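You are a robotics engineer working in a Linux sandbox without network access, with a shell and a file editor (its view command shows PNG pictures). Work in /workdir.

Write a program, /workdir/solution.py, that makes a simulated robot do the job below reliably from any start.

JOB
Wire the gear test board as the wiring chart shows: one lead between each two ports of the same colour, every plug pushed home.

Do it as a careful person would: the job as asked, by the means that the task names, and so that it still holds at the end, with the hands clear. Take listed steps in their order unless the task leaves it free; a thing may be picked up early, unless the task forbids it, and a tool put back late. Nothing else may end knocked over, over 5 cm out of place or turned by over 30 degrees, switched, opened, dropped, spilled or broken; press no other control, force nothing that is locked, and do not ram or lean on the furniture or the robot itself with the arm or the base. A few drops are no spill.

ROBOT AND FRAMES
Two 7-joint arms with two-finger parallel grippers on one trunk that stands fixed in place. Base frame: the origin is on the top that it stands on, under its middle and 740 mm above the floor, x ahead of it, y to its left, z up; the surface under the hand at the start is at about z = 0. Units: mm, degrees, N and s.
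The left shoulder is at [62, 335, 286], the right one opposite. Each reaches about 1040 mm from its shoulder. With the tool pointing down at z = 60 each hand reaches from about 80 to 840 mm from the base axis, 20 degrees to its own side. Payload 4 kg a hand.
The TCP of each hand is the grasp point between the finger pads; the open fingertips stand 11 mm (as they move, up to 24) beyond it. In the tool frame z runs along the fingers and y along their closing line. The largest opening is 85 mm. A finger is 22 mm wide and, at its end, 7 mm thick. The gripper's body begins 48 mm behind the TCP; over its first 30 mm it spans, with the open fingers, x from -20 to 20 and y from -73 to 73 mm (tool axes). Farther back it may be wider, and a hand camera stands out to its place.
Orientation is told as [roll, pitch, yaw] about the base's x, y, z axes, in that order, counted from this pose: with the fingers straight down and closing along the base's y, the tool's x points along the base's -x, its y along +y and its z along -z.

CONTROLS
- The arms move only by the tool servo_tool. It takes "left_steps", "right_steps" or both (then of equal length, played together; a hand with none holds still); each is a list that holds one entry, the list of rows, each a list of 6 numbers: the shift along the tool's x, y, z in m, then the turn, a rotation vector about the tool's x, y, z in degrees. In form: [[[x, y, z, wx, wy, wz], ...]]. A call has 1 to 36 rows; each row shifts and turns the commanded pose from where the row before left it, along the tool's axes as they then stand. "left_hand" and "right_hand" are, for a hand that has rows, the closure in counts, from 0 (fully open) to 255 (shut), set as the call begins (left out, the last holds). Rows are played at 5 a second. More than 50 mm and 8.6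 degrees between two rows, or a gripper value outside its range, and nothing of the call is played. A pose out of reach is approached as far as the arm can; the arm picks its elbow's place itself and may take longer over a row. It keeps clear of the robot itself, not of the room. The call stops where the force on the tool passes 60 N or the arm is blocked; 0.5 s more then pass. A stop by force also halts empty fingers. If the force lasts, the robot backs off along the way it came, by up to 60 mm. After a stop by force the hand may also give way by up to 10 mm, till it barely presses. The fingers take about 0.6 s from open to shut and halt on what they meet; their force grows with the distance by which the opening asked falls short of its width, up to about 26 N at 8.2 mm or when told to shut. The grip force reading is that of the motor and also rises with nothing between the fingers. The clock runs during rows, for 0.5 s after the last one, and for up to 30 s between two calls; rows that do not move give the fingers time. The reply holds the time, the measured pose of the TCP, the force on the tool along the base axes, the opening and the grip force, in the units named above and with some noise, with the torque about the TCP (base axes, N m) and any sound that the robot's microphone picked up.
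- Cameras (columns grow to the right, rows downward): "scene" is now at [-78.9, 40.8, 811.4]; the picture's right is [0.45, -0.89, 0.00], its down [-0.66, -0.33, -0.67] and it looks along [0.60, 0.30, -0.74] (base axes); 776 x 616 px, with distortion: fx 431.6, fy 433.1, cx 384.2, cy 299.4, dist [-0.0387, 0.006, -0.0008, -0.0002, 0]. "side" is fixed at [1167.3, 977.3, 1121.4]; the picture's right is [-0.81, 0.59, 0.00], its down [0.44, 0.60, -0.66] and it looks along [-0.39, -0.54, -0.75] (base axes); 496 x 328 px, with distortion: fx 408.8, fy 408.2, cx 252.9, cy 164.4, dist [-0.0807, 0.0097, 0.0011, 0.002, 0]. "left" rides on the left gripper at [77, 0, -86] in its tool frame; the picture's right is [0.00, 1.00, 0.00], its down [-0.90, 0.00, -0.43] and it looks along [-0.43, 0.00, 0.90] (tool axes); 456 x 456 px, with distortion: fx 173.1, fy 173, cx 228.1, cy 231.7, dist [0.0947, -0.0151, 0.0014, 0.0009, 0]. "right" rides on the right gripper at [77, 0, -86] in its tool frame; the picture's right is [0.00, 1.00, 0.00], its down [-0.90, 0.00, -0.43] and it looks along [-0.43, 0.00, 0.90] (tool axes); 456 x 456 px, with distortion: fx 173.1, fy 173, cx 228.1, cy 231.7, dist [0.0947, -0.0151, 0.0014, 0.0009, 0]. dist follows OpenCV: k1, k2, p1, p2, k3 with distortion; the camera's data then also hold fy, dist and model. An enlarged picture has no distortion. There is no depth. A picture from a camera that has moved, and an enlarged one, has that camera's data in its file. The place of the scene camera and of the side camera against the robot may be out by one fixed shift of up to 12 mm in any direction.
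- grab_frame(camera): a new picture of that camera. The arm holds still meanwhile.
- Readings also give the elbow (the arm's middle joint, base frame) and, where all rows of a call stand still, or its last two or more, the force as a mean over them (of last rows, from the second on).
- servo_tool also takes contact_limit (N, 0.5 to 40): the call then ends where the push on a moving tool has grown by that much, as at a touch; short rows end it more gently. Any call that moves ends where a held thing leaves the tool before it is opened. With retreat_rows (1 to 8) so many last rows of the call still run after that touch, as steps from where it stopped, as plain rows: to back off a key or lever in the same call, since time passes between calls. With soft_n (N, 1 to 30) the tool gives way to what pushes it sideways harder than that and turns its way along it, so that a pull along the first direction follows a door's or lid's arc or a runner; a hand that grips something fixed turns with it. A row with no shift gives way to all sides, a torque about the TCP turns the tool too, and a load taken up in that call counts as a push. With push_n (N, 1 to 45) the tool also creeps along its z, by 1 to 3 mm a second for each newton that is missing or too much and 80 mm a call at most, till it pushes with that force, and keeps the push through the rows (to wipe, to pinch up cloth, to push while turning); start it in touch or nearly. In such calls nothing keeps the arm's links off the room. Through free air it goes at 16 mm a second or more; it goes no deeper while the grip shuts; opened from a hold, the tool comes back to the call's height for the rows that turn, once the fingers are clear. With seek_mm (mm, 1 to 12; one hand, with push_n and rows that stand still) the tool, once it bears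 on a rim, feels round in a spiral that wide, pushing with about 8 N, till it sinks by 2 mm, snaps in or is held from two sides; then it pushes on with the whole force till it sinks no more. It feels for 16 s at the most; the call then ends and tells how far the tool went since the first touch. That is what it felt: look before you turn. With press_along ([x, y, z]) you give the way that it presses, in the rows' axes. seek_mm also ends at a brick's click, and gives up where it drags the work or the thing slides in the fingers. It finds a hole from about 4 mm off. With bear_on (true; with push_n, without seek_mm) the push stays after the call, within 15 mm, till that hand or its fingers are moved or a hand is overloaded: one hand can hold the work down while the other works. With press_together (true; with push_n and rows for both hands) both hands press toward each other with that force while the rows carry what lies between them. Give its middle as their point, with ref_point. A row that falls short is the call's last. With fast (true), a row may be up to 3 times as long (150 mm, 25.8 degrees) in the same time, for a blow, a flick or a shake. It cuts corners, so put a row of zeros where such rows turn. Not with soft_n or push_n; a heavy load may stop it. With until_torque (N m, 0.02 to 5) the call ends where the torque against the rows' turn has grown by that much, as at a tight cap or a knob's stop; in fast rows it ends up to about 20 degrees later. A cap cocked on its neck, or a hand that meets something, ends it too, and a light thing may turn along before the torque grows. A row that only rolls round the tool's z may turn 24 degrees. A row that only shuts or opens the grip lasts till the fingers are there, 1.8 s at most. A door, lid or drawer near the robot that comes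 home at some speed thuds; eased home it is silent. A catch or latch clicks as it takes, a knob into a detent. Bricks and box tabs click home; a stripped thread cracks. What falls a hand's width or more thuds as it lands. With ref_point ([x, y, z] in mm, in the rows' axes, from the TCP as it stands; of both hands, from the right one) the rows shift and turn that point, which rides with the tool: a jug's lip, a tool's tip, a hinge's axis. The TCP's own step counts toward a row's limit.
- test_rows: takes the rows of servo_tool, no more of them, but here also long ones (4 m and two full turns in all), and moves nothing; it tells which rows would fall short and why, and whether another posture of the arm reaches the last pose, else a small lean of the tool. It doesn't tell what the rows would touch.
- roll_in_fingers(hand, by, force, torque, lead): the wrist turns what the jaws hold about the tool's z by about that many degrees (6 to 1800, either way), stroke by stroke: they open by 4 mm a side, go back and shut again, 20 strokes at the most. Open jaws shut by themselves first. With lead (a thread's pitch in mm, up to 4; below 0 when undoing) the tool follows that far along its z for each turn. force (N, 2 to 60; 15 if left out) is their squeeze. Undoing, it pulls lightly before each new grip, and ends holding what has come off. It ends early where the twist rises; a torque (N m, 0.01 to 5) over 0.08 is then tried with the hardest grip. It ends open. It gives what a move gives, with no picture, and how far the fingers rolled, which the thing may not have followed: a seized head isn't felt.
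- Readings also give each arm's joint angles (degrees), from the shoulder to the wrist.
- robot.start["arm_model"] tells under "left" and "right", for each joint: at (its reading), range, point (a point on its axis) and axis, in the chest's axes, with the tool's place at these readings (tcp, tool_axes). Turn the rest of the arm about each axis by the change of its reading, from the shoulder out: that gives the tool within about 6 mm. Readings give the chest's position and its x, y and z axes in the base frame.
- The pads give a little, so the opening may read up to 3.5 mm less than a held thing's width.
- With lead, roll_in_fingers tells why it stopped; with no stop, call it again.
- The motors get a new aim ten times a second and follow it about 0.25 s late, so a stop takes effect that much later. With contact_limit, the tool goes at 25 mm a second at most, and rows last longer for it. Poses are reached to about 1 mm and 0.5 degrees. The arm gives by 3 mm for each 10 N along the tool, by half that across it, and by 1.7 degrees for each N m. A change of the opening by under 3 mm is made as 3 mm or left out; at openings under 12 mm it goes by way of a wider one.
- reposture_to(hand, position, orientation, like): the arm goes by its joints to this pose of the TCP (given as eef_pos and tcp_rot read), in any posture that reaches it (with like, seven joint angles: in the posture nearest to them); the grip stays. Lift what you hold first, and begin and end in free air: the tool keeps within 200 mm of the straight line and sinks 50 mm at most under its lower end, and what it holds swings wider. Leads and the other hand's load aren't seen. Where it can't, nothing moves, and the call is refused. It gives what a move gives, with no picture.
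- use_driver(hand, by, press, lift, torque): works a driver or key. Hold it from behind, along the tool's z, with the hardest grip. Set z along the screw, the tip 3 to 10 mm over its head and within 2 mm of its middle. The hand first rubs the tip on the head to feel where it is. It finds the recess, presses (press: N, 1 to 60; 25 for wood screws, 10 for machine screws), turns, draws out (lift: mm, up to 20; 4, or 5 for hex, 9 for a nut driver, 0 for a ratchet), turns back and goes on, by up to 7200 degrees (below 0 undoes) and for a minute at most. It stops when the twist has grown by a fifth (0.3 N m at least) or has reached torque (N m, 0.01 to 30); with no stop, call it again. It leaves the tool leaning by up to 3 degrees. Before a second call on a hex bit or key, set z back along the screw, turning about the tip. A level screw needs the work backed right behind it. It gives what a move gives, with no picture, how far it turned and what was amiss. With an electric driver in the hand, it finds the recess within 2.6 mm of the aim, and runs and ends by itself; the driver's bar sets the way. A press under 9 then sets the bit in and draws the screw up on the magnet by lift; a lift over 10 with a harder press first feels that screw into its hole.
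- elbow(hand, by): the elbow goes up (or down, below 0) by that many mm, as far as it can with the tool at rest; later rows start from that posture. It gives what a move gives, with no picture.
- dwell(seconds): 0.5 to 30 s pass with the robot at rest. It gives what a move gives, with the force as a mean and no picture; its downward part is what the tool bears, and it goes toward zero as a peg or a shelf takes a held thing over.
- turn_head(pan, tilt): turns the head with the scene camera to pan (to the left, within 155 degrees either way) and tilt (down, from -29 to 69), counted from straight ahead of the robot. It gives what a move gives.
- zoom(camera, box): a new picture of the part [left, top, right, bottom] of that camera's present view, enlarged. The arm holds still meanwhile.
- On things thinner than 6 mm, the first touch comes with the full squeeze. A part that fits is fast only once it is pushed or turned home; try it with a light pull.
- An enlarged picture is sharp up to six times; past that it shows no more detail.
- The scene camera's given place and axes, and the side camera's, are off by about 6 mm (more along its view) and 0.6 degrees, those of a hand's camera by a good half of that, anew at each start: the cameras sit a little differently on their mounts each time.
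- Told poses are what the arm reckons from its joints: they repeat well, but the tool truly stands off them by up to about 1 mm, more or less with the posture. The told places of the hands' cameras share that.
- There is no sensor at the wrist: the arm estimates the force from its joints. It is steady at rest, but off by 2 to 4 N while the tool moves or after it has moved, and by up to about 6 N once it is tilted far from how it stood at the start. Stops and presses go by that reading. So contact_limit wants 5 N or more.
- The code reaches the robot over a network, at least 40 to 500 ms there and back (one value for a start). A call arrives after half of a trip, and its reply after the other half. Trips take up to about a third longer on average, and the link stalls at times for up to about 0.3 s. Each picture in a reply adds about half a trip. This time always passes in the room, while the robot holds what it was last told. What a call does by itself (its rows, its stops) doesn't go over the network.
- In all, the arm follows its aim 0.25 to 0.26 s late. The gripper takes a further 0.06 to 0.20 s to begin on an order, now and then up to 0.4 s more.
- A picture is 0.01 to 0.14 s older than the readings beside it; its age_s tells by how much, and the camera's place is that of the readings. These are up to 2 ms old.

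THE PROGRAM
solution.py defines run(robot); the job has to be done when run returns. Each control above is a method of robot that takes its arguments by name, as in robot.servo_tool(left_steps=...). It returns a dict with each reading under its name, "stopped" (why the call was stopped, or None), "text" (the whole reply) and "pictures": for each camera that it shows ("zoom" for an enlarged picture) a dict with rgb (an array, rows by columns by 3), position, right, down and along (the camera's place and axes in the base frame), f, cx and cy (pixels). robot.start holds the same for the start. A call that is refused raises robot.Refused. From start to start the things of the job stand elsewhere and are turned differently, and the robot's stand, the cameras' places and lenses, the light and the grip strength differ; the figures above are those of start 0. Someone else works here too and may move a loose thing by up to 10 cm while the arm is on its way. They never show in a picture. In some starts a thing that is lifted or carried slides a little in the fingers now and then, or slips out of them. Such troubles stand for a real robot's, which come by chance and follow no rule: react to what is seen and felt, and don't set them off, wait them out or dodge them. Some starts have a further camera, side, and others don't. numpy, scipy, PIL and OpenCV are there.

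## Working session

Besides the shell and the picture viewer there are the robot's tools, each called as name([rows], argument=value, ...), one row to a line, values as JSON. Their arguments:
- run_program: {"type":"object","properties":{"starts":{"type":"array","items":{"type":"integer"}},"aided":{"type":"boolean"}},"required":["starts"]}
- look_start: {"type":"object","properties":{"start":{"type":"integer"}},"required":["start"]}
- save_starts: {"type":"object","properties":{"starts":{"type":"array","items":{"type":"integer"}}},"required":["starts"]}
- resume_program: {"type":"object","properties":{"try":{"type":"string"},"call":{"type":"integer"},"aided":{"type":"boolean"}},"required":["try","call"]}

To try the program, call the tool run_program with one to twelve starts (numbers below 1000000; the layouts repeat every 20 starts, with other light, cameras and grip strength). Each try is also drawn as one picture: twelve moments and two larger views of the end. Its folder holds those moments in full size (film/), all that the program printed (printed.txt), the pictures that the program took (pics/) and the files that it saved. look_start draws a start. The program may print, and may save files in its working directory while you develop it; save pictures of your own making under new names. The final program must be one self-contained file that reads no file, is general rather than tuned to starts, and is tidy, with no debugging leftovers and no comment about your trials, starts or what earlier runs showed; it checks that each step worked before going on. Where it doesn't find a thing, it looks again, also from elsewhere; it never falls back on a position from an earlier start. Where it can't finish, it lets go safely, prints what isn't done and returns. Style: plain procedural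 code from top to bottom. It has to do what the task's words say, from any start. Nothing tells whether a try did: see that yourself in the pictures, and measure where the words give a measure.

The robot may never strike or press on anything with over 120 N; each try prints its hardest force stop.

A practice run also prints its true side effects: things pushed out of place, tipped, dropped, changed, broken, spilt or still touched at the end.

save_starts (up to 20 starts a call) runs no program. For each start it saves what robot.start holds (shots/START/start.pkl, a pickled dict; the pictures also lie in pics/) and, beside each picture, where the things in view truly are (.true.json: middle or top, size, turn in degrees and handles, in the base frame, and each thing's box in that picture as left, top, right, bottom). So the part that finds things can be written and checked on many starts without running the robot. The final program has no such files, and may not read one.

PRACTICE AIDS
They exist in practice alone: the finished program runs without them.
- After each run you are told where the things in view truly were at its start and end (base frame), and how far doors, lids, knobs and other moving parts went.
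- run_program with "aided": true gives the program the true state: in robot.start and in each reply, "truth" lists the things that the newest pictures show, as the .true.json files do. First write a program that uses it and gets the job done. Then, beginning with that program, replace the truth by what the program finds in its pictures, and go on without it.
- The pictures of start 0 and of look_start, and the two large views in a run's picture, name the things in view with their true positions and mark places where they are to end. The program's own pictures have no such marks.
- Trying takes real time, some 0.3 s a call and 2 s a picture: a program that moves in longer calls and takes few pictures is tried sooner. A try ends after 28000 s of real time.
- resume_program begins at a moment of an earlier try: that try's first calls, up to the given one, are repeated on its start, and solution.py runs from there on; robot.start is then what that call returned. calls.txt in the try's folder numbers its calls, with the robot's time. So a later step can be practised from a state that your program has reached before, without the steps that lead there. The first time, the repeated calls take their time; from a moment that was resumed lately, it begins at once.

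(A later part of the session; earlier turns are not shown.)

```bash
cd /workdir && cat src/e_handle.py
```

```text
# ---------------------------------------------------------------- taking a plug and putting it down

def grasp_pose(stance, point, yaw, back=0.0):
    """The pose at which the fingertips touch the table round a point, or one drawn back from it."""
    axes = tool_axes(wrap(yaw + stance.flip), stance.roll, stance.lean)
    tip = np.append(point[:2], FINGER_HALF * abs(axes[2, 0]) + (FINGER_THICKNESS + 8.5) * abs(axes[2, 1]))
    return tip - (FINGERTIP + back) * axes[:, 2], axes


def can_take(job, stance, point, yaw):
    poses = [grasp_pose(stance, point, yaw, back) for back in (0, LOOK_HEIGHT - FINGERTIP)]
    poses.append((np.append(poses[0][0][:2], LOOK_HEIGHT), poses[0][1]))
    return all(arm_margin(job, stance.hand, *pose) > 0 and hand_is_clear(job, *pose) for pose in poses)


def port_axes(board, port, lean=0.0):
    return tool_axes(board.yaw, MECH_ROLL * (port == MECH_PORT), lean)


def port_margin(job, hand, port, lean=0.0):
    return arm_margin(job, hand, board_point(job, 50, PORT_SPACING[port], 50), port_axes(job.board, port, lean))


def choose_stance(job, point, yaw, port):
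    """How a hand can stand over a part of a lead, or None; from a direct stance it can go on to the port."""
    options = []
    for hand, flip, roll, lean in itertools.product(HANDS, (0, 180), (0, -6, 6, -11, 11), (0, -9, 9, -17, 17, -25, 25, -33, 33)):
        stance = SimpleNamespace(hand=hand, flip=flip, roll=roll, lean=lean)
        if can_take(job, stance, point, yaw):
            spare = min(port_margin(job, hand, port), arm_margin(job, hand, *grasp_pose(stance, point, yaw)))
            stance.direct = flip == 0 and lean == 0 and spare > 0
            stance.cost = (3 * (not stance.direct) + flip / 180 + abs(lean) / 8 + abs(roll) / 4
                           - np.clip(spare, 0, 40) / 40 + 0.3 * (hand == "right"))
            options.append(stance)
    return min(options, key=lambda option: option.cost, default=None)


def close_look(job, stance, point, yaw):
    """A fine map of the table round a point, made from above it, and the loose plugs in it."""
    go_to(job, stance.hand, *grasp_pose(stance, point, yaw, LOOK_HEIGHT - FINGERTIP), opening=45)
    table = table_map([view_of(job, stance.hand, point, 60)], job.board, point - 65, (130, 130), 3.0)
    return table, loose_plugs(job, table)


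def finger_room(job, point, yaw, opening, plugs):
    """How far the fingers round a point stay from these loose plugs and from the plugs in the ports."""
    ported = [job.board.ports[port] + out * job.board.out for port in job.seated | job.unseated for out in (5, 15, 25, 33)]
    room = np.inf
    for bodies, thickness in ((ported, 16), ([p for plug in plugs for p in plug_line(plug)[1:-1]], FINGER_THICKNESS)):
        offsets = np.reshape(bodies, (-1, 3)) - point
        along = np.maximum(abs(offsets @ heading(yaw)) - FINGER_HALF, 0)
        across = np.maximum(abs(offsets @ heading(yaw + 90)) - opening / 2 - thickness, 0)
        room = min(room, np.hypot(along, across).min(initial=np.inf) - PLUG_RADIUS)
    return room


def choose_grip(job, stance, table, plug, others):
    """Where along a plug, and opened how wide, the fingers meet the fewest cables and no other plug; or None."""
    def blackness(along, across):
        points = plug_points(plug.seen, plug.yaw, along, across)
        return min((read_map(table, table.black, points) > 0.6).sum() / 12, 1.0)

    # Near a port that is taken, a cable beside the plug hangs in the air and would be carried along between the fingers.
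    out, offset = board_coordinates(job, plug.place)
    aloft = out < 110 and any(abs(offset - PORT_SPACING[port]) < 30 for port in job.seated | job.unseated)
    options = []
    for station, opening in itertools.product((-15, -10, -5, 1, 3, 5, 7, 9, 11, 16, 22, 28), (21.5, 16.5, 27.0)):
        point = plug.place + station * heading(plug.yaw)
        room = finger_room(job, point, plug.yaw, opening, others)
        if room < 0.5 or not can_take(job, stance, point, plug.yaw):
            continue
        along = np.arange(station - FINGER_HALF - 1, station + FINGER_HALF + 1.1)
        inner, outer = opening / 2, opening / 2 + FINGER_THICKNESS
        over = blackness(along[abs(along) < BARREL_HALF - 1.5], np.arange(-4, 4.1))
        between = max(blackness(along, side * np.arange(6.5, inner + 0.6)) for side in (-1, 1))
        under = max(blackness(along, side * np.arange(inner + 1, outer + 1.1)) for side in (-1, 1))
        direct = stance.direct and 0 < station < 12 and not (aloft and between > 0.3)
        cost = (10 * over + 3 * between + under + 3 * (not direct) + 0.4 * max(5 - room, 0)
                + 0.08 * abs(station - 5) + 0.06 * abs(opening - 21.5) + 0.012 * opening * abs(stance.roll)
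                + 4 * sum(np.linalg.norm(point - place) < 5 for place in job.bad_grips))
        options.append(SimpleNamespace(cost=cost, stance=stance, point=point, yaw=plug.yaw, station=station, opening=opening,
                                       direct=direct, beside=max(between, under) > 0.2 and station < 20))
    best = min(options, key=lambda option: option.cost, default=None)
    return best if best and best.cost < 9 + 0.2 * abs(stance.roll) else None


def choose_cable_grip(job, plug, port):
    """A free stretch of a plug's cable, as near to the plug as may be, with the stance for it; or None."""
    if plug.cable is None:
        return None
    clutter = np.argwhere(job.table.dark > 0.7) / job.table.scale + job.table.corner
    options = []
    for k in range(3, 34, 2):
        point, run_on = plug.cable[k], plug.cable[k + 2] - plug.cable[k - 2]
        yaw = np.degrees(np.arctan2(run_on[1], run_on[0]))
        stance = choose_stance(job, point, yaw, port)
        if stance and point[2] < 8 and finger_room(job, point, yaw, 16.5, job.plugs) > 1:
            offsets = clutter - slide_to_height(job.table.eye, point, PLUG_RADIUS)[:2]
            along, across = abs(offsets @ heading(yaw)[:2]), abs(offsets @ heading(yaw + 90)[:2])
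            crossing = min(((along < 13) & (across > 4) & (across < 16)).sum() / 15, 1.0)
            cost = (6 * crossing + k / 6 + abs(stance.lean) / 10 + abs(stance.roll) / 2 + stance.flip / 180
                    + 4 * sum(np.linalg.norm(point - place) < 10 for place in job.bad_grips))
            options.append(SimpleNamespace(cost=cost, stance=stance, point=point, yaw=yaw, station=PLUG_HALF + 4 * k,
                                           opening=16.5, direct=False, beside=False))
    return min(options, key=lambda option: option.cost, default=None)


def touch_table(job, hand, place, axes, opening=None):
    """Go down onto a pose till the fingers touch; gives how far above it that was."""
    if move(job, hand, [(np.append(place[:2], job.aim[hand][0][2]), axes, 20), (place + 42 * UP, axes, 25)], opening=opening):
        move(job, hand, [(place + 6 * UP, axes, 5), (place - 4 * UP, axes, 1.3)], contact_limit=6)
    return measured_pose(job, hand)[0][2] - place[2]


def let_go(job, hand):
    set_fingers(job, hand, 18)
    place, axes = job.aim[hand]
    place = place - 12 * axes[:, 2]
    move(job, hand, [(place, axes, 12), (np.append(place[:2], max(place[2], LOOK_HEIGHT)), axes, 20)])


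def take(job, grip):
    """Close the fingers on a part of a lead; gives the table's height there, or None where that failed."""
    hand, upright = grip.stance.hand, grip.stance.lean == grip.stance.roll == 0
    place, axes = grasp_pose(grip.stance, grip.point, grip.yaw)
    touch = touch_table(job, hand, place, axes, grip.opening)
    floor = touch if abs(touch) < 1.2 and upright and not grip.beside else job.table_height[hand]
    job.table_height[hand] = floor
    if touch < floor + 4.2:
        # Cables that lie beside the plug are to pass under the fingertips.
        rise = 0.3 if grip.station > 20 or not upright else 3.2 if grip.beside else 1.1
        move(job, hand, [(place + max(touch + 0.3, floor + rise) * UP, axes, 5)])
        set_fingers(job, hand, 0)
        width = job.reading[hand + "_opening"]
        log_take(grip, touch, floor, width)  #DBG
        if 9.5 < width < 12.2 or (not grip.direct and 0.6 < width < 16):
            return floor
    log("take failed, touch %.1f" % touch)  #DBG
    job.bad_grips.append(grip.point)
    let_go(job, hand)
    return None


def carry(job, hand, place, axes):
    """Carry a held plug over the other leads to above a pose; gives up where it is caught or lost."""
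    here, here_axes = job.aim[hand]
    above = np.append(place[:2], CARRY_HEIGHT)
    leave, arrive = (np.append(point[:2], CARRY_HEIGHT) + max(55 - board_coordinates(job, point)[0], 0) * job.board.out
                     for point in (here, place))
    return move(job, hand, [(leave, here_axes, 12), (arrive, axes, 12), (above, axes, 12)], contact_limit=9)


def unwound_yaw(job, grip, plug, port):
    """The held part's yaw, counted so that turning it back to zero leaves the cable without a coil."""
    if plug.cable is None or abs(grip.yaw) < 120:
        return grip.yaw
    steps = np.diff(plug.cable[max(int(grip.station - PLUG_HALF) // 4, 0):], axis=0)
    headings = np.unwrap(np.arctan2(steps[:, 1], steps[:, 0]))
    way = plug.mate.yaw + 180 * np.sign(job.partner[port] - port) - np.degrees(headings[-1] - headings[0])
    return grip.yaw if grip.yaw * way > 0 or abs(way) < 90 else grip.yaw + 360 * np.sign(way)


def free_spot(job, grip, plug, port):
    """A clear place near the port from which a hand can take the plug straight to it, and the pose that lays it there."""
    table, stance = job.table, grip.stance
    clutter = ((table.dark > 0.6) | (table.white > 0.6)).astype(np.uint8)
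    own = plug_line(plug) if plug.cable is None else np.vstack([plug_line(plug), plug.cable[:25]])
    cv2.polylines(clutter, [np.rint((own[:, :2] - table.corner)[:, ::-1]).astype(np.int32)], False, 0, 15)
    room = cv2.distanceTransform(1 - clutter, cv2.DIST_L2, 3)
    yaw = wrap(np.clip(wrap(grip.yaw + stance.flip) - unwound_yaw(job, grip, plug, port), -120, 120) - stance.flip)
    mate_along, side = board_coordinates(job, plug.mate.place)[1], np.sign(port - job.partner[port])
    options = []
    for out, along in itertools.product(range(60, 150, 10), PORT_SPACING[port] + np.arange(-150, 151, 10)):
        spot = board_point(job, out, along, PLUG_RADIUS)
        cramped = max(30 - read_map(table, room, plug_points(spot, yaw, [-15, 0, 15], [0])).min(), 0)
        # A plug that is laid past its mate coils the cable; one laid far from it stretches the cable.
        cost = ((cramped / 6) ** 2 + abs(along - PORT_SPACING[port]) / 50 + np.linalg.norm(spot - plug.place) / 60
                + min(max(50 - side * (along - mate_along), 0) / 8, 8) + max(np.linalg.norm(spot - plug.mate.place) - 170, 0) / 10
                + 3 * sum(np.linalg.norm(spot - place) < 25 for bad_port, place in job.bad_spots if bad_port == port))
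        if -60 < along < 710:
            options.append((cost, out, along))
    for _, out, along in sorted(options):
        spot = board_point(job, out, along, PLUG_RADIUS)
        point = spot + min(grip.station, 60) * heading(yaw)
        takers = [SimpleNamespace(hand=hand, flip=0, roll=0, lean=0) for hand in HANDS if port_margin(job, hand, port) > 0]
        if any(can_take(job, taker, spot + 15 * heading(yaw), yaw) for taker in takers):
            for lean in (stance.lean, stance.lean / 2, stance.lean / 4):
                layer = SimpleNamespace(hand=stance.hand, flip=stance.flip, roll=0, lean=lean)
                if can_take(job, layer, point, yaw):
                    return grasp_pose(layer, point, yaw)
    nearer = grip.point + 0.3 * (board_point(job, 90, 330, 0) - grip.point)
    return grasp_pose(stance, nearer if can_take(job, stance, nearer, grip.yaw) else grip.point, grip.yaw)


def put_down(job, grip, plug, port):
    """Lay the held plug down on a free spot; gives the plug as it should lie now."""
    hand = grip.stance.hand
    job.bad_spots.append((port, plug.place))
    place, axes = free_spot(job, grip, plug, port)
    if not carry(job, hand, place, axes):
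        here, axes = job.aim[hand]
        place = np.append(here[:2], place[2])
    if hand_is_clear(job, place, axes):
        touch_table(job, hand, place, axes)
    let_go(job, hand)
    yaw = tool_angles(axes)[0] - grip.stance.flip
    laid = make_plug(np.append((place + FINGERTIP * axes[:, 2] - min(grip.station, 60) * heading(yaw))[:2], PLUG_RADIUS), yaw)
    laid.mate = plug.mate
    if port in job.tails:
        job.tails[port] = laid
    log("put down", laid.place.round(), round(laid.yaw))  #DBG
    return laid


# ---------------------------------------------------------------- plugging in

def steepest(profile, places, near, reach):
    """Where a brightness profile rises most steeply, within reach of a place, and how steeply."""
    slope = np.gradient(cv2.GaussianBlur(profile[None], (0, 0), 2.5)[0]) * (abs(places - near) < reach)
    return places[slope.argmax()], slope.max()


def held_plug(view, tcp, axes, middle):
    """The held plug's middle in the tool's axes and how far its pin dips; None where it has slid or is gone."""
    back, side, down = axes.T
    centre, steps = tcp + axes @ middle, np.arange(-24, 24, 0.1)

    def brightness(points):
        return np.log(colours_at(view, points)[0].mean(0)[:, 2] + 30)

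    strip = centre + np.linspace(-1.2, 1.2, 7)[:, None, None] * side + steps[:, None] * back
    rear, rear_slope = steepest(-brightness(strip - 3.8 * down), steps, BARREL_HALF, 7)
    front, front_slope = steepest(brightness(strip - 5.0 * down), steps, -BARREL_HALF, 7)
    across = brightness(centre + (front + np.linspace(1, 2.5, 7))[:, None, None] * back + steps[:, None] * side)
    flanks = steepest(across, steps, -PLUG_RADIUS, 1.5)[0], steepest(-across, steps, PLUG_RADIUS, 1.5)[0]
    aside = np.mean(flanks) if abs(np.ptp(flanks) - 2 * PLUG_RADIUS) < 0.9 else 0.0
    # A plug that its cable held up by the boot looks short to the slanting camera; its front lay on the table.
    dip = (2 * BARREL_HALF + 0.65 - rear + front) / 0.275
    nose = front + 0.65 + 0.087 * dip
    log("held dip %.1f nose %.1f aside %.1f" % (dip, nose + 13, aside), np.round([rear_slope, front_slope], 2))  #DBG
    if min(rear_slope, front_slope) < 0.04 or not -4 < dip < 17 or abs(nose + BARREL_HALF - 0.08 * dip) > 3.5:
        return None
    dip = dip if dip > 2.5 else 0.0
    return middle + [nose + BARREL_HALF, aside, -BARREL_HALF * np.sin(np.radians(dip))], dip


def find_hole(view, board, port):
    """How far the middle of a port's hole, found by its bright rim, lies from where it is reckoned to be."""
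    angles = np.linspace(0, 2 * np.pi, 36, endpoint=False)
    unit = np.stack([np.cos(angles), np.sin(angles)], -1)
    face = np.array([board.along, UP])
    shifts = np.stack(np.meshgrid(*[np.arange(-2.5, 2.51, 0.1)] * 2), -1).reshape(-1, 1, 2)
    inside, rim = (colours_at(view, board.ports[port] + (shifts + radius * unit) @ face)[0].min(-1) for radius in (2.85, 3.45))
    score = np.percentile(np.log((rim + 20) / (inside + 20)), 30, axis=1)
    log("hole", shifts[score.argmax(), 0].round(2), round(float(score.max()), 2))  #DBG
    return shifts[score.argmax(), 0] @ face * (score.max() > 0.3)


def bear(job, hand, place, axes, point, push, lead):
    """Aim so many mm toward the board from a pose, and allow for what else the arm gives as it pushes so at a point."""
    out = job.board.out
    shift, turn = arm_give(job, hand, point, -push * out)
    aim = place + shift - 0.1 * push * UP - (lead + shift @ out) * out
    return move(job, hand, [(aim, Rotation.from_rotvec(turn).as_matrix() @ axes, 10)], loaded=True)


def push_home(job, hand, home, axes, middle):
    """Push in small steps to the pose at which the plug is home, then ease off: "home", "jammed" or "short"."""
    out, along, snaps = job.board.out, job.board.along, job.snaps
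    rest = np.array(job.reading[hand + "_wrist_force"], float)
    aimed = depth = (measured_pose(job, hand)[0] - home) @ out
    push, first_touch, jammed = 0.0, None, False
    wiggle, sway, trim, twist = 0, np.zeros(3), np.zeros(3), np.zeros(3)
    job.trace = []  #DBG
    for _ in range(40):
        snapped = job.snaps > snaps
        if not snapped and (wiggle or push > FIRM_PUSH):
            # A plug that binds in the hole goes in as its boot is led round through the straight line.
            wiggle += 1
            sway = 0.9 * np.cos(wiggle * np.pi / 6) * along - 4 * np.sin(wiggle * np.pi / 6) * UP
        aimed -= 0.6 if wiggle and not snapped else 4 if depth > 14 else 2.5 if push > 3 or depth < 8 else 1.8
        if not bear(job, hand, home + sway + trim, Rotation.from_rotvec(twist).as_matrix() @ axes,
                    home + depth * out + axes @ middle, push + 2 * (depth < 14), -aimed):
            break
        place, pushed_axes = measured_pose(job, hand)
        before, depth = depth, (place - home) @ out
        push = max((job.reading[hand + "_wrist_force"] - rest) @ out, 0)
        job.trace.append("%.1f:%.0f(%.1f,%.1f)%s" % (depth, push, *(place - home)[1:], "S" * ("snap" in job.reading["text"])))  #DBG
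        if push > 5:
            astray, allowed = place - home - sway - depth * out, np.array([0, 0.5, 0.2])
            trim = np.clip(trim - 0.7 * (astray - np.clip(astray, -allowed, allowed)), -3, 3)
            twist -= 0.3 * Rotation.from_matrix(pushed_axes @ axes.T).as_rotvec()
        if first_touch is None and push > 3:
            first_touch = depth, push
        stuck = first_touch and push > first_touch[1] + 11 and first_touch[0] - depth < 0.06 * (push - first_touch[1])
        jammed = (depth > 7.3 and (stuck or push > 22)) or (depth > 11.5 and push > 9)
        jammed = jammed and -middle[0] < BARREL_HALF + 5
        pressed_home = snapped and (push > 23 or (push > 16 and before - depth < 0.4))
        # The plug may slide in the fingers only till they come near the board.
        slid_through = depth < -np.clip(-middle[0], 3, 5)
        if jammed or pressed_home or slid_through or wiggle > 12 or depth - aimed > 32:
            break
    move(job, hand, [(measured_pose(job, hand)[0], axes, 6)], loaded=True)
    log("push", "home" if job.snaps > snaps else "jammed" if jammed else "short", trim[1:].round(1), " ".join(job.trace))  #DBG
    return "home" if job.snaps > snaps else "jammed" if jammed else "short"


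def seat_of(job, hand, port):
    """Where the middle of a plug is when it is home, as this hand reckons."""
    board = job.board_for[hand]
    return np.append(board.ports[port, :2], PORT_HEIGHT + job.table_height[hand]) + (BARREL_HALF + SEAT_GAP) * board.out


def insert(job, hand, middle, port):
    """Take the held plug to a port and push it in; tells whether the plug has left the hand."""
    board, seat = job.board_for[hand], seat_of(job, hand, port)
    axes = port_axes(board, port)
    ready = seat - axes @ middle + 17.5 * board.out
    if not (carry(job, hand, ready, axes) and move(job, hand, [(ready, axes, 8), (ready, axes, 8)], contact_limit=9)):
        return False
    tcp, held_axes = measured_pose(job, hand)
    view = view_of(job, hand, tcp + held_axes @ middle - 8 * board.out, 38)
    log_held(job, tcp + held_axes @ middle)  #DBG
    lie = held_plug(view, tcp, held_axes, middle)
    if lie is None or port_margin(job, hand, port, lie[1]) < 0:
        return False
    middle, axes = lie[0], port_axes(board, port, lie[1])
    # The picture tells the hole's place well only across the fingers.
    home = seat - axes @ middle + find_hole(view, board, port) @ axes[:, 1] * axes[:, 1]
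    if lie[1]:
        move(job, hand, [(home + 17.5 * board.out, axes, 4)] * 2)
    outcome = push_home(job, hand, home, axes, middle)
    if outcome == "jammed":
        move(job, hand, [(home + 22 * board.out, axes, 5)])
        return False
    let_go(job, hand)
    (job.seated if outcome == "home" else job.unseated).add(port)
    return True


def check_port(job, hand, port):
    """Look at a port from close by; gives how far its plug stands out, or None where it is empty."""
    board = job.board_for[hand]
    for out in (35, 50):
        go_to(job, hand, board_point(job, out, PORT_SPACING[port], LOOK_HEIGHT), tool_axes(board.yaw), opening=45)
        gap = standing_out(view_of(job, hand, board.ports[port] + 20 * board.out, 45), board, port)
        log("check", port, job.shots, gap)  #DBG
        if gap is not None:
            return gap
    return None


def grip_in_port(job, hand, place, axes):
    """Come down round a plug that hangs in a port and close the fingers; gives their opening."""
    move(job, hand, [(place - back * axes[:, 2], axes, 20) for back in (70, 20)], opening=18)
    if move(job, hand, [(place, axes, 5)], contact_limit=6):
        set_fingers(job, hand, 0)
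    log("grip in port, width", job.reading[hand + "_opening"])  #DBG
    return job.reading[hand + "_opening"]


def press_in(job, hand, port, gap):
    """Push a hanging plug home from behind its barrel, where the fingers cannot slide; tells whether it snapped in."""
    axes = port_axes(job.board_for[hand], port)
    middle = np.array([-BARREL_HALF - FINGER_HALF, 0, FINGERTIP - 7])
    home = seat_of(job, hand, port) - axes @ middle
    held = grip_in_port(job, hand, home + (gap + 3) * job.board.out, axes) < 12.2
    snapped = held and push_home(job, hand, home, axes, middle) == "home"
    let_go(job, hand)
    return snapped


def unplug(job, hand, port, gap):
    """Pull a plug out of its port and lay it down on the table; tells whether it came."""
    out, axes = job.board.out, port_axes(job.board_for[hand], port)
    station = 8
    middle = np.array([-station, 0, FINGERTIP - 4.5])
    place = seat_of(job, hand, port) - axes @ middle + gap * out
    held = 9.5 < grip_in_port(job, hand, place, axes) < 12.2
    rest = np.array(job.reading[hand + "_wrist_force"], float)
    lead = pull = drawn = 0.0
    while held and drawn < 24 and lead - drawn < 24:
        lead += 3
        held = bear(job, hand, place, axes, place + axes @ middle, -pull, -lead) and job.reading[hand + "_opening"] > 9.5
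        pull, drawn = (rest - job.reading[hand + "_wrist_force"]) @ out, (measured_pose(job, hand)[0] - place) @ out
        log("pull %.1f %.0f" % (drawn, pull), job.reading[hand + "_opening"])  #DBG
    move(job, hand, [(measured_pose(job, hand)[0], axes, 6)], loaded=True)
    if not held or drawn < 24:
        let_go(job, hand)
        return False
    plug = make_plug(np.append((place + axes @ middle + drawn * out)[:2], PLUG_RADIUS), job.board.yaw)
    plug.mate = job.mates[port]
    stance = SimpleNamespace(hand=hand, flip=0, roll=0, lean=0)
    put_down(job, SimpleNamespace(stance=stance, point=plug.place + station * out, yaw=plug.yaw, station=station), plug, port)
    return True


def mend_port(job, port):
    """Look closely at a doubtful port; a plug that hangs in it is pushed home, or else pulled out to begin anew."""
    hand = max(HANDS, key=lambda hand: port_margin(job, hand, port) + 15 * (hand == job.working))
    gap = check_port(job, hand, port)
    if gap is not None and gap < 3 and port in job.seated:
        return
    job.seated.discard(port)
    job.unseated.discard(port)
    job.mends[port] += 1
    if gap is None:
        return
    if press_in(job, hand, port, max(gap, 1)):
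        job.seated.add(port)
    elif not unplug(job, hand, port, max(gap, 1) + 1):
        job.unseated.add(port)


def wire(job, plug, port):
    """Bring a plug from the table into a port, laying it down in between where needed; tells whether it got there."""
    tolerance = 7, 15
    for _ in range(3):
        stance, grip = choose_stance(job, plug.place + 6 * heading(plug.yaw), plug.yaw, port), None
        log("wire", port, plug.place.round(), round(plug.yaw), stance and list(vars(stance).values()))  #DBG
        if stance:
            table, near = close_look(job, stance, plug.place, plug.yaw)
            log_close(job, table, near, plug)  #DBG
            seen = [other for other in near if same_plug(other, plug, *tolerance)]
            if len(seen) != 1:
                return False
            seen[0].cable, seen[0].mate, plug = plug.cable, plug.mate, seen[0]
            grip = choose_grip(job, stance, table, plug, [other for other in near if other is not plug])
        if grip is None:
            grip = choose_cable_grip(job, plug, port)
            if grip and go_to(job, grip.stance.hand, *grasp_pose(grip.stance, grip.point, grip.yaw, LOOK_HEIGHT - FINGERTIP)):
                if take(job, grip) is not None:
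                    put_down(job, grip, plug, port)
            return False
        floor = take(job, grip)
        if floor is None:
            return False
        tcp, axes = measured_pose(job, stance.hand)
        job.mates[port] = plug.mate
        if grip.direct and insert(job, stance.hand, (plug.place + floor * UP - tcp) @ axes * [1, 0, 1], port):
            return True
        plug, tolerance = put_down(job, grip, plug, port), (12, 35)
    return False


# ---------------------------------------------------------------- the job

def doubtful_ports(job, views):
    """The ports whose plugs are not known to be home, or do not look it in an overview."""
    gaps = {port: standing_out(clearest_view(views, job.board.ports[port]), job.board, port) for port in job.seated}
    doubtful = job.unseated | {port for port, gap in gaps.items() if gap is None or gap > 2.4}
    return sorted(port for port in doubtful if job.mends[port] < 4)


def wire_board(job):
    views = overview(job)
    job.pairs = pair_ports(job, views)
    job.partner = {port: mate for pair in job.pairs for port, mate in (pair, pair[::-1])}
    idle = 0
    while len(job.seated) < len(job.partner) and sum(job.tries.values()) < 36 and idle < 4:
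        survey(job, views)
        task = next_task(job)
        idle = 0 if task else idle + 1
        if task:
            job.tries[task[1]] += 1
            if not wire(job, *task):
                job.setbacks.append(task[0])
        views = overview(job)
        doubtful = doubtful_ports(job, views)
        for port in doubtful:
            mend_port(job, port)
        if doubtful:
            views = overview(job)


def stand_clear(job):
    """Lay down what a hand still holds, and take both hands up from the work."""
    for hand in job.aim:
        place, axes = job.aim[hand] = measured_pose(job, hand)
        if job.board and job.reading[hand + "_opening"] < 14:
            if board_coordinates(job, place)[0] > 40:
                touch_table(job, hand, np.append(place[:2], FINGERTIP), axes)
            let_go(job, hand)
        lift(job, hand, 250)


def run(robot):
    job = SimpleNamespace(robot=robot, reading=robot.start, aim={}, working="left", board=None, board_for={},
                          mount={hand: np.zeros(6) for hand in HANDS}, table_height={hand: 0.0 for hand in HANDS},
                          seated=set(), unseated=set(), leads=[], tails={}, mates={}, poor_surveys=0,
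                          snaps=0, tries=Counter(), mends=Counter(), setbacks=[], bad_grips=[], bad_spots=[])
    job.shots = 0  #DBG
    try:
        raise_arms(job)
        if find_board(job) and all(calibrate(job, hand) for hand in HANDS):
            wire_board(job)
            survey(job, overview(job))  #DBG
        else:
            print("The board's ports were not found.")
    except robot.Refused as refusal:
        print("The robot refused a move:", refusal)
    stand_clear(job)
    print("setbacks", len(job.setbacks), "put downs", len(job.bad_spots), "mends", sum(job.mends.values()))  #DBG
    open_ports = [port + 1 for port in range(len(PORT_SPACING)) if port not in job.seated]
    print(f"Not done: no plug is home in ports {open_ports}." if open_ports else "All leads are wired and pushed home.")
```

```bash
cd /workdir && cat src/b_vision.py
```

```text
# ---------------------------------------------------------------- cameras

def heading(angle):
    """The level unit vector at an angle from the base's x axis."""
    angle = np.radians(angle)
    return np.stack([np.cos(angle), np.sin(angle), 0 * angle], -1)


def wrap(angle):
    return (angle + 180.0) % 360.0 - 180.0


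def make_view(picture, mount):
    """A picture with its camera's pose, corrected by the mount's turn and shift."""
    told = Rotation.from_matrix(np.array([picture[k] for k in ("right", "down", "along")], float).T).as_matrix()
    return SimpleNamespace(
        picture=picture, rgb=np.asarray(picture["rgb"], np.float32), f=picture["f"],
        middle=np.array([picture["cx"], picture["cy"]]), finger_row=picture["cy"] + FINGER_SLOPE * picture["f"],
        eye=np.array(picture["position"], float) + told @ mount[3:],
        axes=told @ Rotation.from_rotvec(mount[:3], degrees=True).as_matrix())


def project(view, points):
    local = (np.asarray(points, float) - view.eye) @ view.axes
    return view.middle + view.f * local[..., :2] / np.maximum(local[..., 2:], 1e-3)


def in_picture(view, pixels, margin=1.0):
    return ((pixels > margin) & (pixels < np.array(view.rgb.shape[1::-1]) - 1 - margin)).all(-1)


def colours_at(view, points):
    """The picture's colours at a table of points, and which of them it shows."""
    pixels = project(view, points).astype(np.float32)
    rgb = cv2.remap(view.rgb, pixels[..., 0], pixels[..., 1], cv2.INTER_LINEAR, borderMode=cv2.BORDER_REPLICATE)
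    return rgb, in_picture(view, pixels)


def slide_to_height(eye, points, height):
    """Where the sight lines from the eye through the points reach a height."""
    points = np.asarray(points, float)
    return eye + (points - eye) * (height - eye[2]) / (points[..., 2:] - eye[2])


def level_grid(corner, size, height, scale=1.0):
    x, y = np.meshgrid(np.arange(0, size[0], 1 / scale), np.arange(0, size[1], 1 / scale), indexing="ij")
    return np.stack([x + corner[0], y + corner[1], np.full_like(x, height)], -1)


def disc(diameter):
    return cv2.getStructuringElement(cv2.MORPH_ELLIPSE, (int(diameter) | 1,) * 2)


# ---------------------------------------------------------------- the board

def make_board(x, y, z, yaw):
    origin, out, along = np.array([x, y, z]), heading(yaw), heading(yaw + 90)
    return SimpleNamespace(origin=origin, yaw=yaw, out=out, along=along, ports=origin + PORT_SPACING[:, None] * along)


def spot_board(views):
    """The board's rough pose from the row of coloured rings, or None."""
    corner, size = (300, -500), (500, 1400)
    grid = level_grid(corner, size, PORT_HEIGHT)
    rings = np.zeros(size, np.float32)
    for view in views:
        rgb, shown = colours_at(view, grid)
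        chroma = cv2.blur(rgb.max(-1) - rgb.min(-1), (2, 3))
        inner = np.minimum(np.roll(chroma, 7, 1), np.roll(chroma, -7, 1))
        outer = np.maximum(np.roll(chroma, 15, 1), np.roll(chroma, -15, 1))
        rings = np.maximum(rings, np.clip((inner - outer) / 35, 0, 1) * shown)
    rings = cv2.GaussianBlur(rings, (0, 0), 1.5)
    best = (0.0,)
    for yaw in np.arange(-15, 15.01, 0.5):
        shifts = np.rint(PORT_SPACING[:, None] * heading(yaw + 90)[:2]).astype(int)
        total = sum(np.roll(rings, -shift, (0, 1)) for shift in shifts)
        i, j = np.unravel_index(total.argmax(), size)
        best = max(best, (total[i, j], corner[0] + i, corner[1] + j, yaw))
    return make_board(best[1], best[2], PORT_HEIGHT, best[3]) if best[0] > 5 else None


def fit_ring(view, centre, board):
    """The middle of a port's ring in the board's face and the ring's colour, or None."""
    angles = np.linspace(0, 2 * np.pi, 72, endpoint=False)
    unit = np.stack([np.cos(angles), np.sin(angles)], -1)
    spokes = unit @ np.array([board.along, UP])
    nearby = centre + np.mgrid[-12:12.1:1.5, -18:18.1:1.5].reshape(2, -1).T @ np.array([board.along, UP])
    inside, outside = (colours_at(view, nearby[:, None] + reach * spokes[::3])[0] for reach in (7.3, 13))
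    spread, contrast = (np.linalg.norm(rgb - np.median(inside, 1)[:, None], axis=2) for rgb in (inside, outside))
    centre = nearby[np.argmax(np.percentile(contrast, 25, axis=1) - 2 * np.percentile(spread, 85, axis=1))]
    radius = RING_RADIUS
    for span in (3.5, 2.5, 1.5):
        radii = np.arange(radius - span, radius + span, 0.1)
        profiles, shown = colours_at(view, centre + spokes[:, None] * radii[:, None])
        if not shown.all():
            return None
        colour = np.median(colours_at(view, centre + 7.3 * spokes[None])[0][0], 0)
        face = np.median(profiles[:, -1], 0)
        contrast = np.linalg.norm(colour - face)
        if contrast < 25:
            return None
        share = (profiles - face) @ (colour - face) / contrast ** 2
        edge = []
        for k in np.flatnonzero(np.linalg.norm(profiles[:, -1] - face, axis=1) < 0.3 * contrast):
            for j in np.flatnonzero((share[k, :-1] >= 0.5) & (share[k, 1:] < 0.5))[-1:]:
                edge.append(unit[k] * (radii[j] + 0.1 * (share[k, j] - 0.5) / (share[k, j] - share[k, j + 1])))
        if len(edge) < 25:
            return None
        fit = least_squares(lambda c: np.linalg.norm(edge - c[:2], axis=1) - c[2], [0, 0, radius],
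                            loss="soft_l1", f_scale=0.1)
        centre = centre + fit.x[0] * board.along + fit.x[1] * UP
        radius = float(np.clip(fit.x[2], RING_RADIUS - 1, RING_RADIUS + 1))
    return (centre, colour) if len(edge) > 45 and np.median(abs(fit.fun)) < 0.2 else None


def cheapest_pairing(cost, items):
    """The way of pairing up the items with the lowest total cost: (total, pairs)."""
    best = [np.inf, []]
    floor = {i: min((cost[i][j] for j in items if j != i), default=0) / 2 for i in items}

    def extend(rest, total, pairs):
        if not rest:
            best[:] = total, pairs
            return
        for mate in sorted(rest[1:], key=lambda j: cost[rest[0]][j]):
            others = [i for i in rest[1:] if i != mate]
            subtotal = total + cost[rest[0]][mate]
            if subtotal + sum(floor[i] for i in others) < best[0] - 1e-6:
                extend(others, subtotal, pairs + [(rest[0], mate)])

    extend(sorted(items, key=floor.get), 0.0, [])
    return best


# ---------------------------------------------------------------- the leads

def make_plug(place, yaw):
    """A plug whose boot points toward yaw; its cable's path and the lead's other plug are filled in once known."""
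    return SimpleNamespace(place=place, yaw=wrap(yaw), cable=None, mate=None)


def table_map(views, board, corner, size, scale):
    """The table from above, at the plugs' height: how dark, how black (cable, boot) and how white (barrel)."""
    grid = level_grid(corner, size, PLUG_RADIUS, scale)
    in_front = (grid - board.origin) @ board.out > 9
    layers, weight = np.zeros((3,) + in_front.shape, np.float32), np.zeros(in_front.shape, np.float32)
    for view in views:
        rgb, shown = colours_at(view, grid)
        shown &= in_front & (project(view, grid)[..., 1] < view.finger_row)
        if not shown.any():
            continue
        rgb[~shown] = np.median(rgb[shown], 0)
        ground = cv2.medianBlur(rgb.astype(np.uint8), int(45 * scale) | 1) + np.float32(1)
        red, blue = rgb[..., 0] + 1, rgb[..., 2] + 1
        shade = red / cv2.morphologyEx(red, cv2.MORPH_CLOSE, disc(15 * scale))
        greyer = blue / red - ground[..., 2] / ground[..., 0]
        dark = (0.75 - shade) / 0.4
        black = np.minimum(dark, np.maximum((greyer - 0.02) / 0.15, (0.3 - shade) / 0.1))
        white = np.minimum((greyer - 0.05) / 0.17, (blue / ground[..., 2] - 0.75) / 0.4)
        trust = np.minimum(cv2.distanceTransform(shown.astype(np.uint8), cv2.DIST_L2, 3), 10 * scale)
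        layers += trust * np.clip([dark, black, white], 0, 1)
        weight += trust
    dark, black, white = layers / np.maximum(weight, 1e-3)
    line = np.where((weight > 0) | ~in_front, np.minimum(cv2.GaussianBlur(dark, (0, 0), 0.7 * scale) / 0.8, 1), 0.55)
    return SimpleNamespace(dark=dark, black=black, white=white, line=line,
                           corner=np.array(corner[:2], float), scale=scale, eye=views[0].eye)


def read_map(table, layer, points):
    cells = (np.asarray(points)[..., :2] - table.corner) * table.scale
    return map_coordinates(layer, np.moveaxis(cells, -1, 0), order=1)


def plug_points(places, yaws, along, across):
    """Points of plugs: along counts from the barrel's middle toward the boot."""
    along, across = (v.ravel()[:, None] for v in np.meshgrid(along, across))
    yaws = np.asarray(yaws, float)[..., None]
    return np.asarray(places)[..., None, :2] + along * heading(yaws)[..., :2] + across * heading(yaws + 90)[..., :2]


def plug_likeness(table, places, yaws, step=4.0):
    """How much the map looks like a plug at these places, with its boot toward these yaws."""
    def mean(layer, along, across):
        return read_map(table, layer, plug_points(places, yaws, along, across)).mean(-1)

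    length = np.arange(-12, 12.1, step)
    barrel = mean(table.white, length, [-4.6, -2.5, 0, 2.5, 4.6])
    flanks = mean(table.white, length, [-6.6, 6.6])
    ends = mean(table.white, [-14.5, 14.5], [-4.5, -3, 3, 4.5])
    boot = mean(table.dark, [14.5, 16, 17.5], [-2.5, 0, 2.5]) + mean(table.dark, [19, 21], [-1.2, 1.2])
    return barrel - 0.35 * flanks - 0.35 * ends + 0.25 * boot


def settle_plug(table, place, yaw):
    """The best fit near a rough one."""
    start = np.array([place[0], place[1], yaw])
    fit = minimize(lambda v: -plug_likeness(table, v[:2], v[2], 2.0), start, method="Nelder-Mead",
                   options=dict(initial_simplex=start + np.vstack([np.zeros(3), np.diag([1.5, 1.5, 5])]), xatol=0.05))
    seen, axis = np.array([fit.x[0], fit.x[1], PLUG_RADIUS]), heading(fit.x[2])
    # The barrel's ends are seen by their upper rims, which seem shifted away from the camera.
    plug = make_plug(seen + axis * 0.8 * PLUG_RADIUS * ((table.eye - seen) @ axis) / (table.eye[2] - PLUG_RADIUS), fit.x[2])
    plug.seen, plug.likeness = seen, -fit.fun
    return plug


def find_plugs(table):
    """The plugs that lie on the table."""
    white = cv2.morphologyEx((table.white > 0.5).astype(np.uint8), cv2.MORPH_CLOSE, disc(5 * table.scale))
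    stride = max(1, int(table.scale))
    core = cv2.erode(white, disc(5 * table.scale))[::stride, ::stride]
    near_dark = cv2.dilate(table.dark, np.ones((int(33 * table.scale),) * 2))[::stride, ::stride] > 0.7
    places = np.argwhere((core > 0) & near_dark) * stride / table.scale + table.corner
    places = places[::1 + len(places) // 6000]
    if not len(places):
        return []
    yaws = np.arange(-180, 180, 10.0)
    scores = np.array([plug_likeness(table, places, np.full(len(places), yaw), 6.0) for yaw in yaws])
    best, turn = scores.max(0), yaws[scores.argmax(0)]
    plugs = []
    while best.max() > 0.6:
        k = best.argmax()
        plug = settle_plug(table, places[k], turn[k])
        offsets = places - plug.seen[:2]
        best[(abs(offsets @ heading(plug.yaw)[:2]) < 20) & (abs(offsets @ heading(plug.yaw + 90)[:2]) < 7.5)] = 0
        best[k] = 0
        if plug.likeness > 0.92 and all(np.linalg.norm(plug.place - p.place) > 8 for p in plugs):
            plugs.append(plug)
    return plugs


def trace_cable(table, start, yaw, plugs):
    """Follow the dark line from a boot; gives {index of the plug it may end in: (cost, path)}."""
    step, beam = 4.0, 250
    turns = np.array([0, -4, 4, -9, 9, -15, 15, -23, 23.0])
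    boots = np.array([p.place + PLUG_HALF * heading(p.yaw) for p in plugs]).reshape(-1, 3)
    boot_yaws = np.array([p.yaw for p in plugs])
    paths = np.array([[start + side * heading(yaw + 90)] for side in (0, -1, 1, -2.5, 2.5)])
    yaws, costs, bends = np.full(len(paths), float(yaw)), np.zeros(len(paths)), np.zeros(len(paths))
    ends = {}
    for n in range(1, int((CABLE_LENGTH + 45) / step)):
        parents = np.repeat(np.arange(len(paths)), len(turns))
        turn = np.tile(turns, len(paths))
        yaws = yaws[parents] + turn
        tips = paths[parents, -1] + step * heading(yaws)
        tips[:, 2] = CABLE_RADIUS + (start[2] - CABLE_RADIUS) * (1 + np.cos(np.pi * min(n * step / 110, 1))) / 2
        seen = slide_to_height(table.eye, np.stack([tips, (tips + paths[parents, -1]) / 2]), PLUG_RADIUS)
        cover = np.maximum(read_map(table, table.line, seen), 0.6 * read_map(table, table.white, seen)).mean(0)
        costs = costs[parents] + 2 * (1 - cover) ** 2 + (turn / 28) ** 2 + ((turn - bends[parents]) / 30) ** 2
        order = np.argsort(costs)
        cells = np.rint(np.column_stack([tips[order, :2] / 1.5, yaws[order] / 8])).astype(int)
        keep = order[np.sort(np.unique(cells @ [1 << 24, 1 << 12, 1], return_index=True)[1])][:beam]
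        paths = np.concatenate([paths[parents[keep]], tips[keep, None]], 1)
        yaws, costs, bends = yaws[keep], costs[keep], 0.5 * bends[parents[keep]] + 0.5 * turn[keep]
        if n * step > CABLE_LENGTH - 70 and len(plugs):
            gaps = paths[:, -1, None, :2] - boots[:, :2]
            short = (gaps * heading(boot_yaws)[:, :2]).sum(-1)
            miss = np.hypot((gaps * heading(boot_yaws + 90)[:, :2]).sum(-1), np.maximum(abs(short) - step / 2, 0))
            askew = abs(wrap(yaws[:, None] + 180 - boot_yaws))
            excess = n * step + short - CABLE_LENGTH
            totals = costs[:, None] + (miss / 2) ** 2 + (askew / 20) ** 2 + 3 * np.log1p((excess / 6) ** 2) + (excess / 20) ** 2
            for j in np.flatnonzero(miss.min(0) < 10):
                k = totals[:, j].argmin()
                if totals[k, j] < ends.get(j, (np.inf,))[0]:
                    ends[j] = (totals[k, j], paths[k])
    return ends
```

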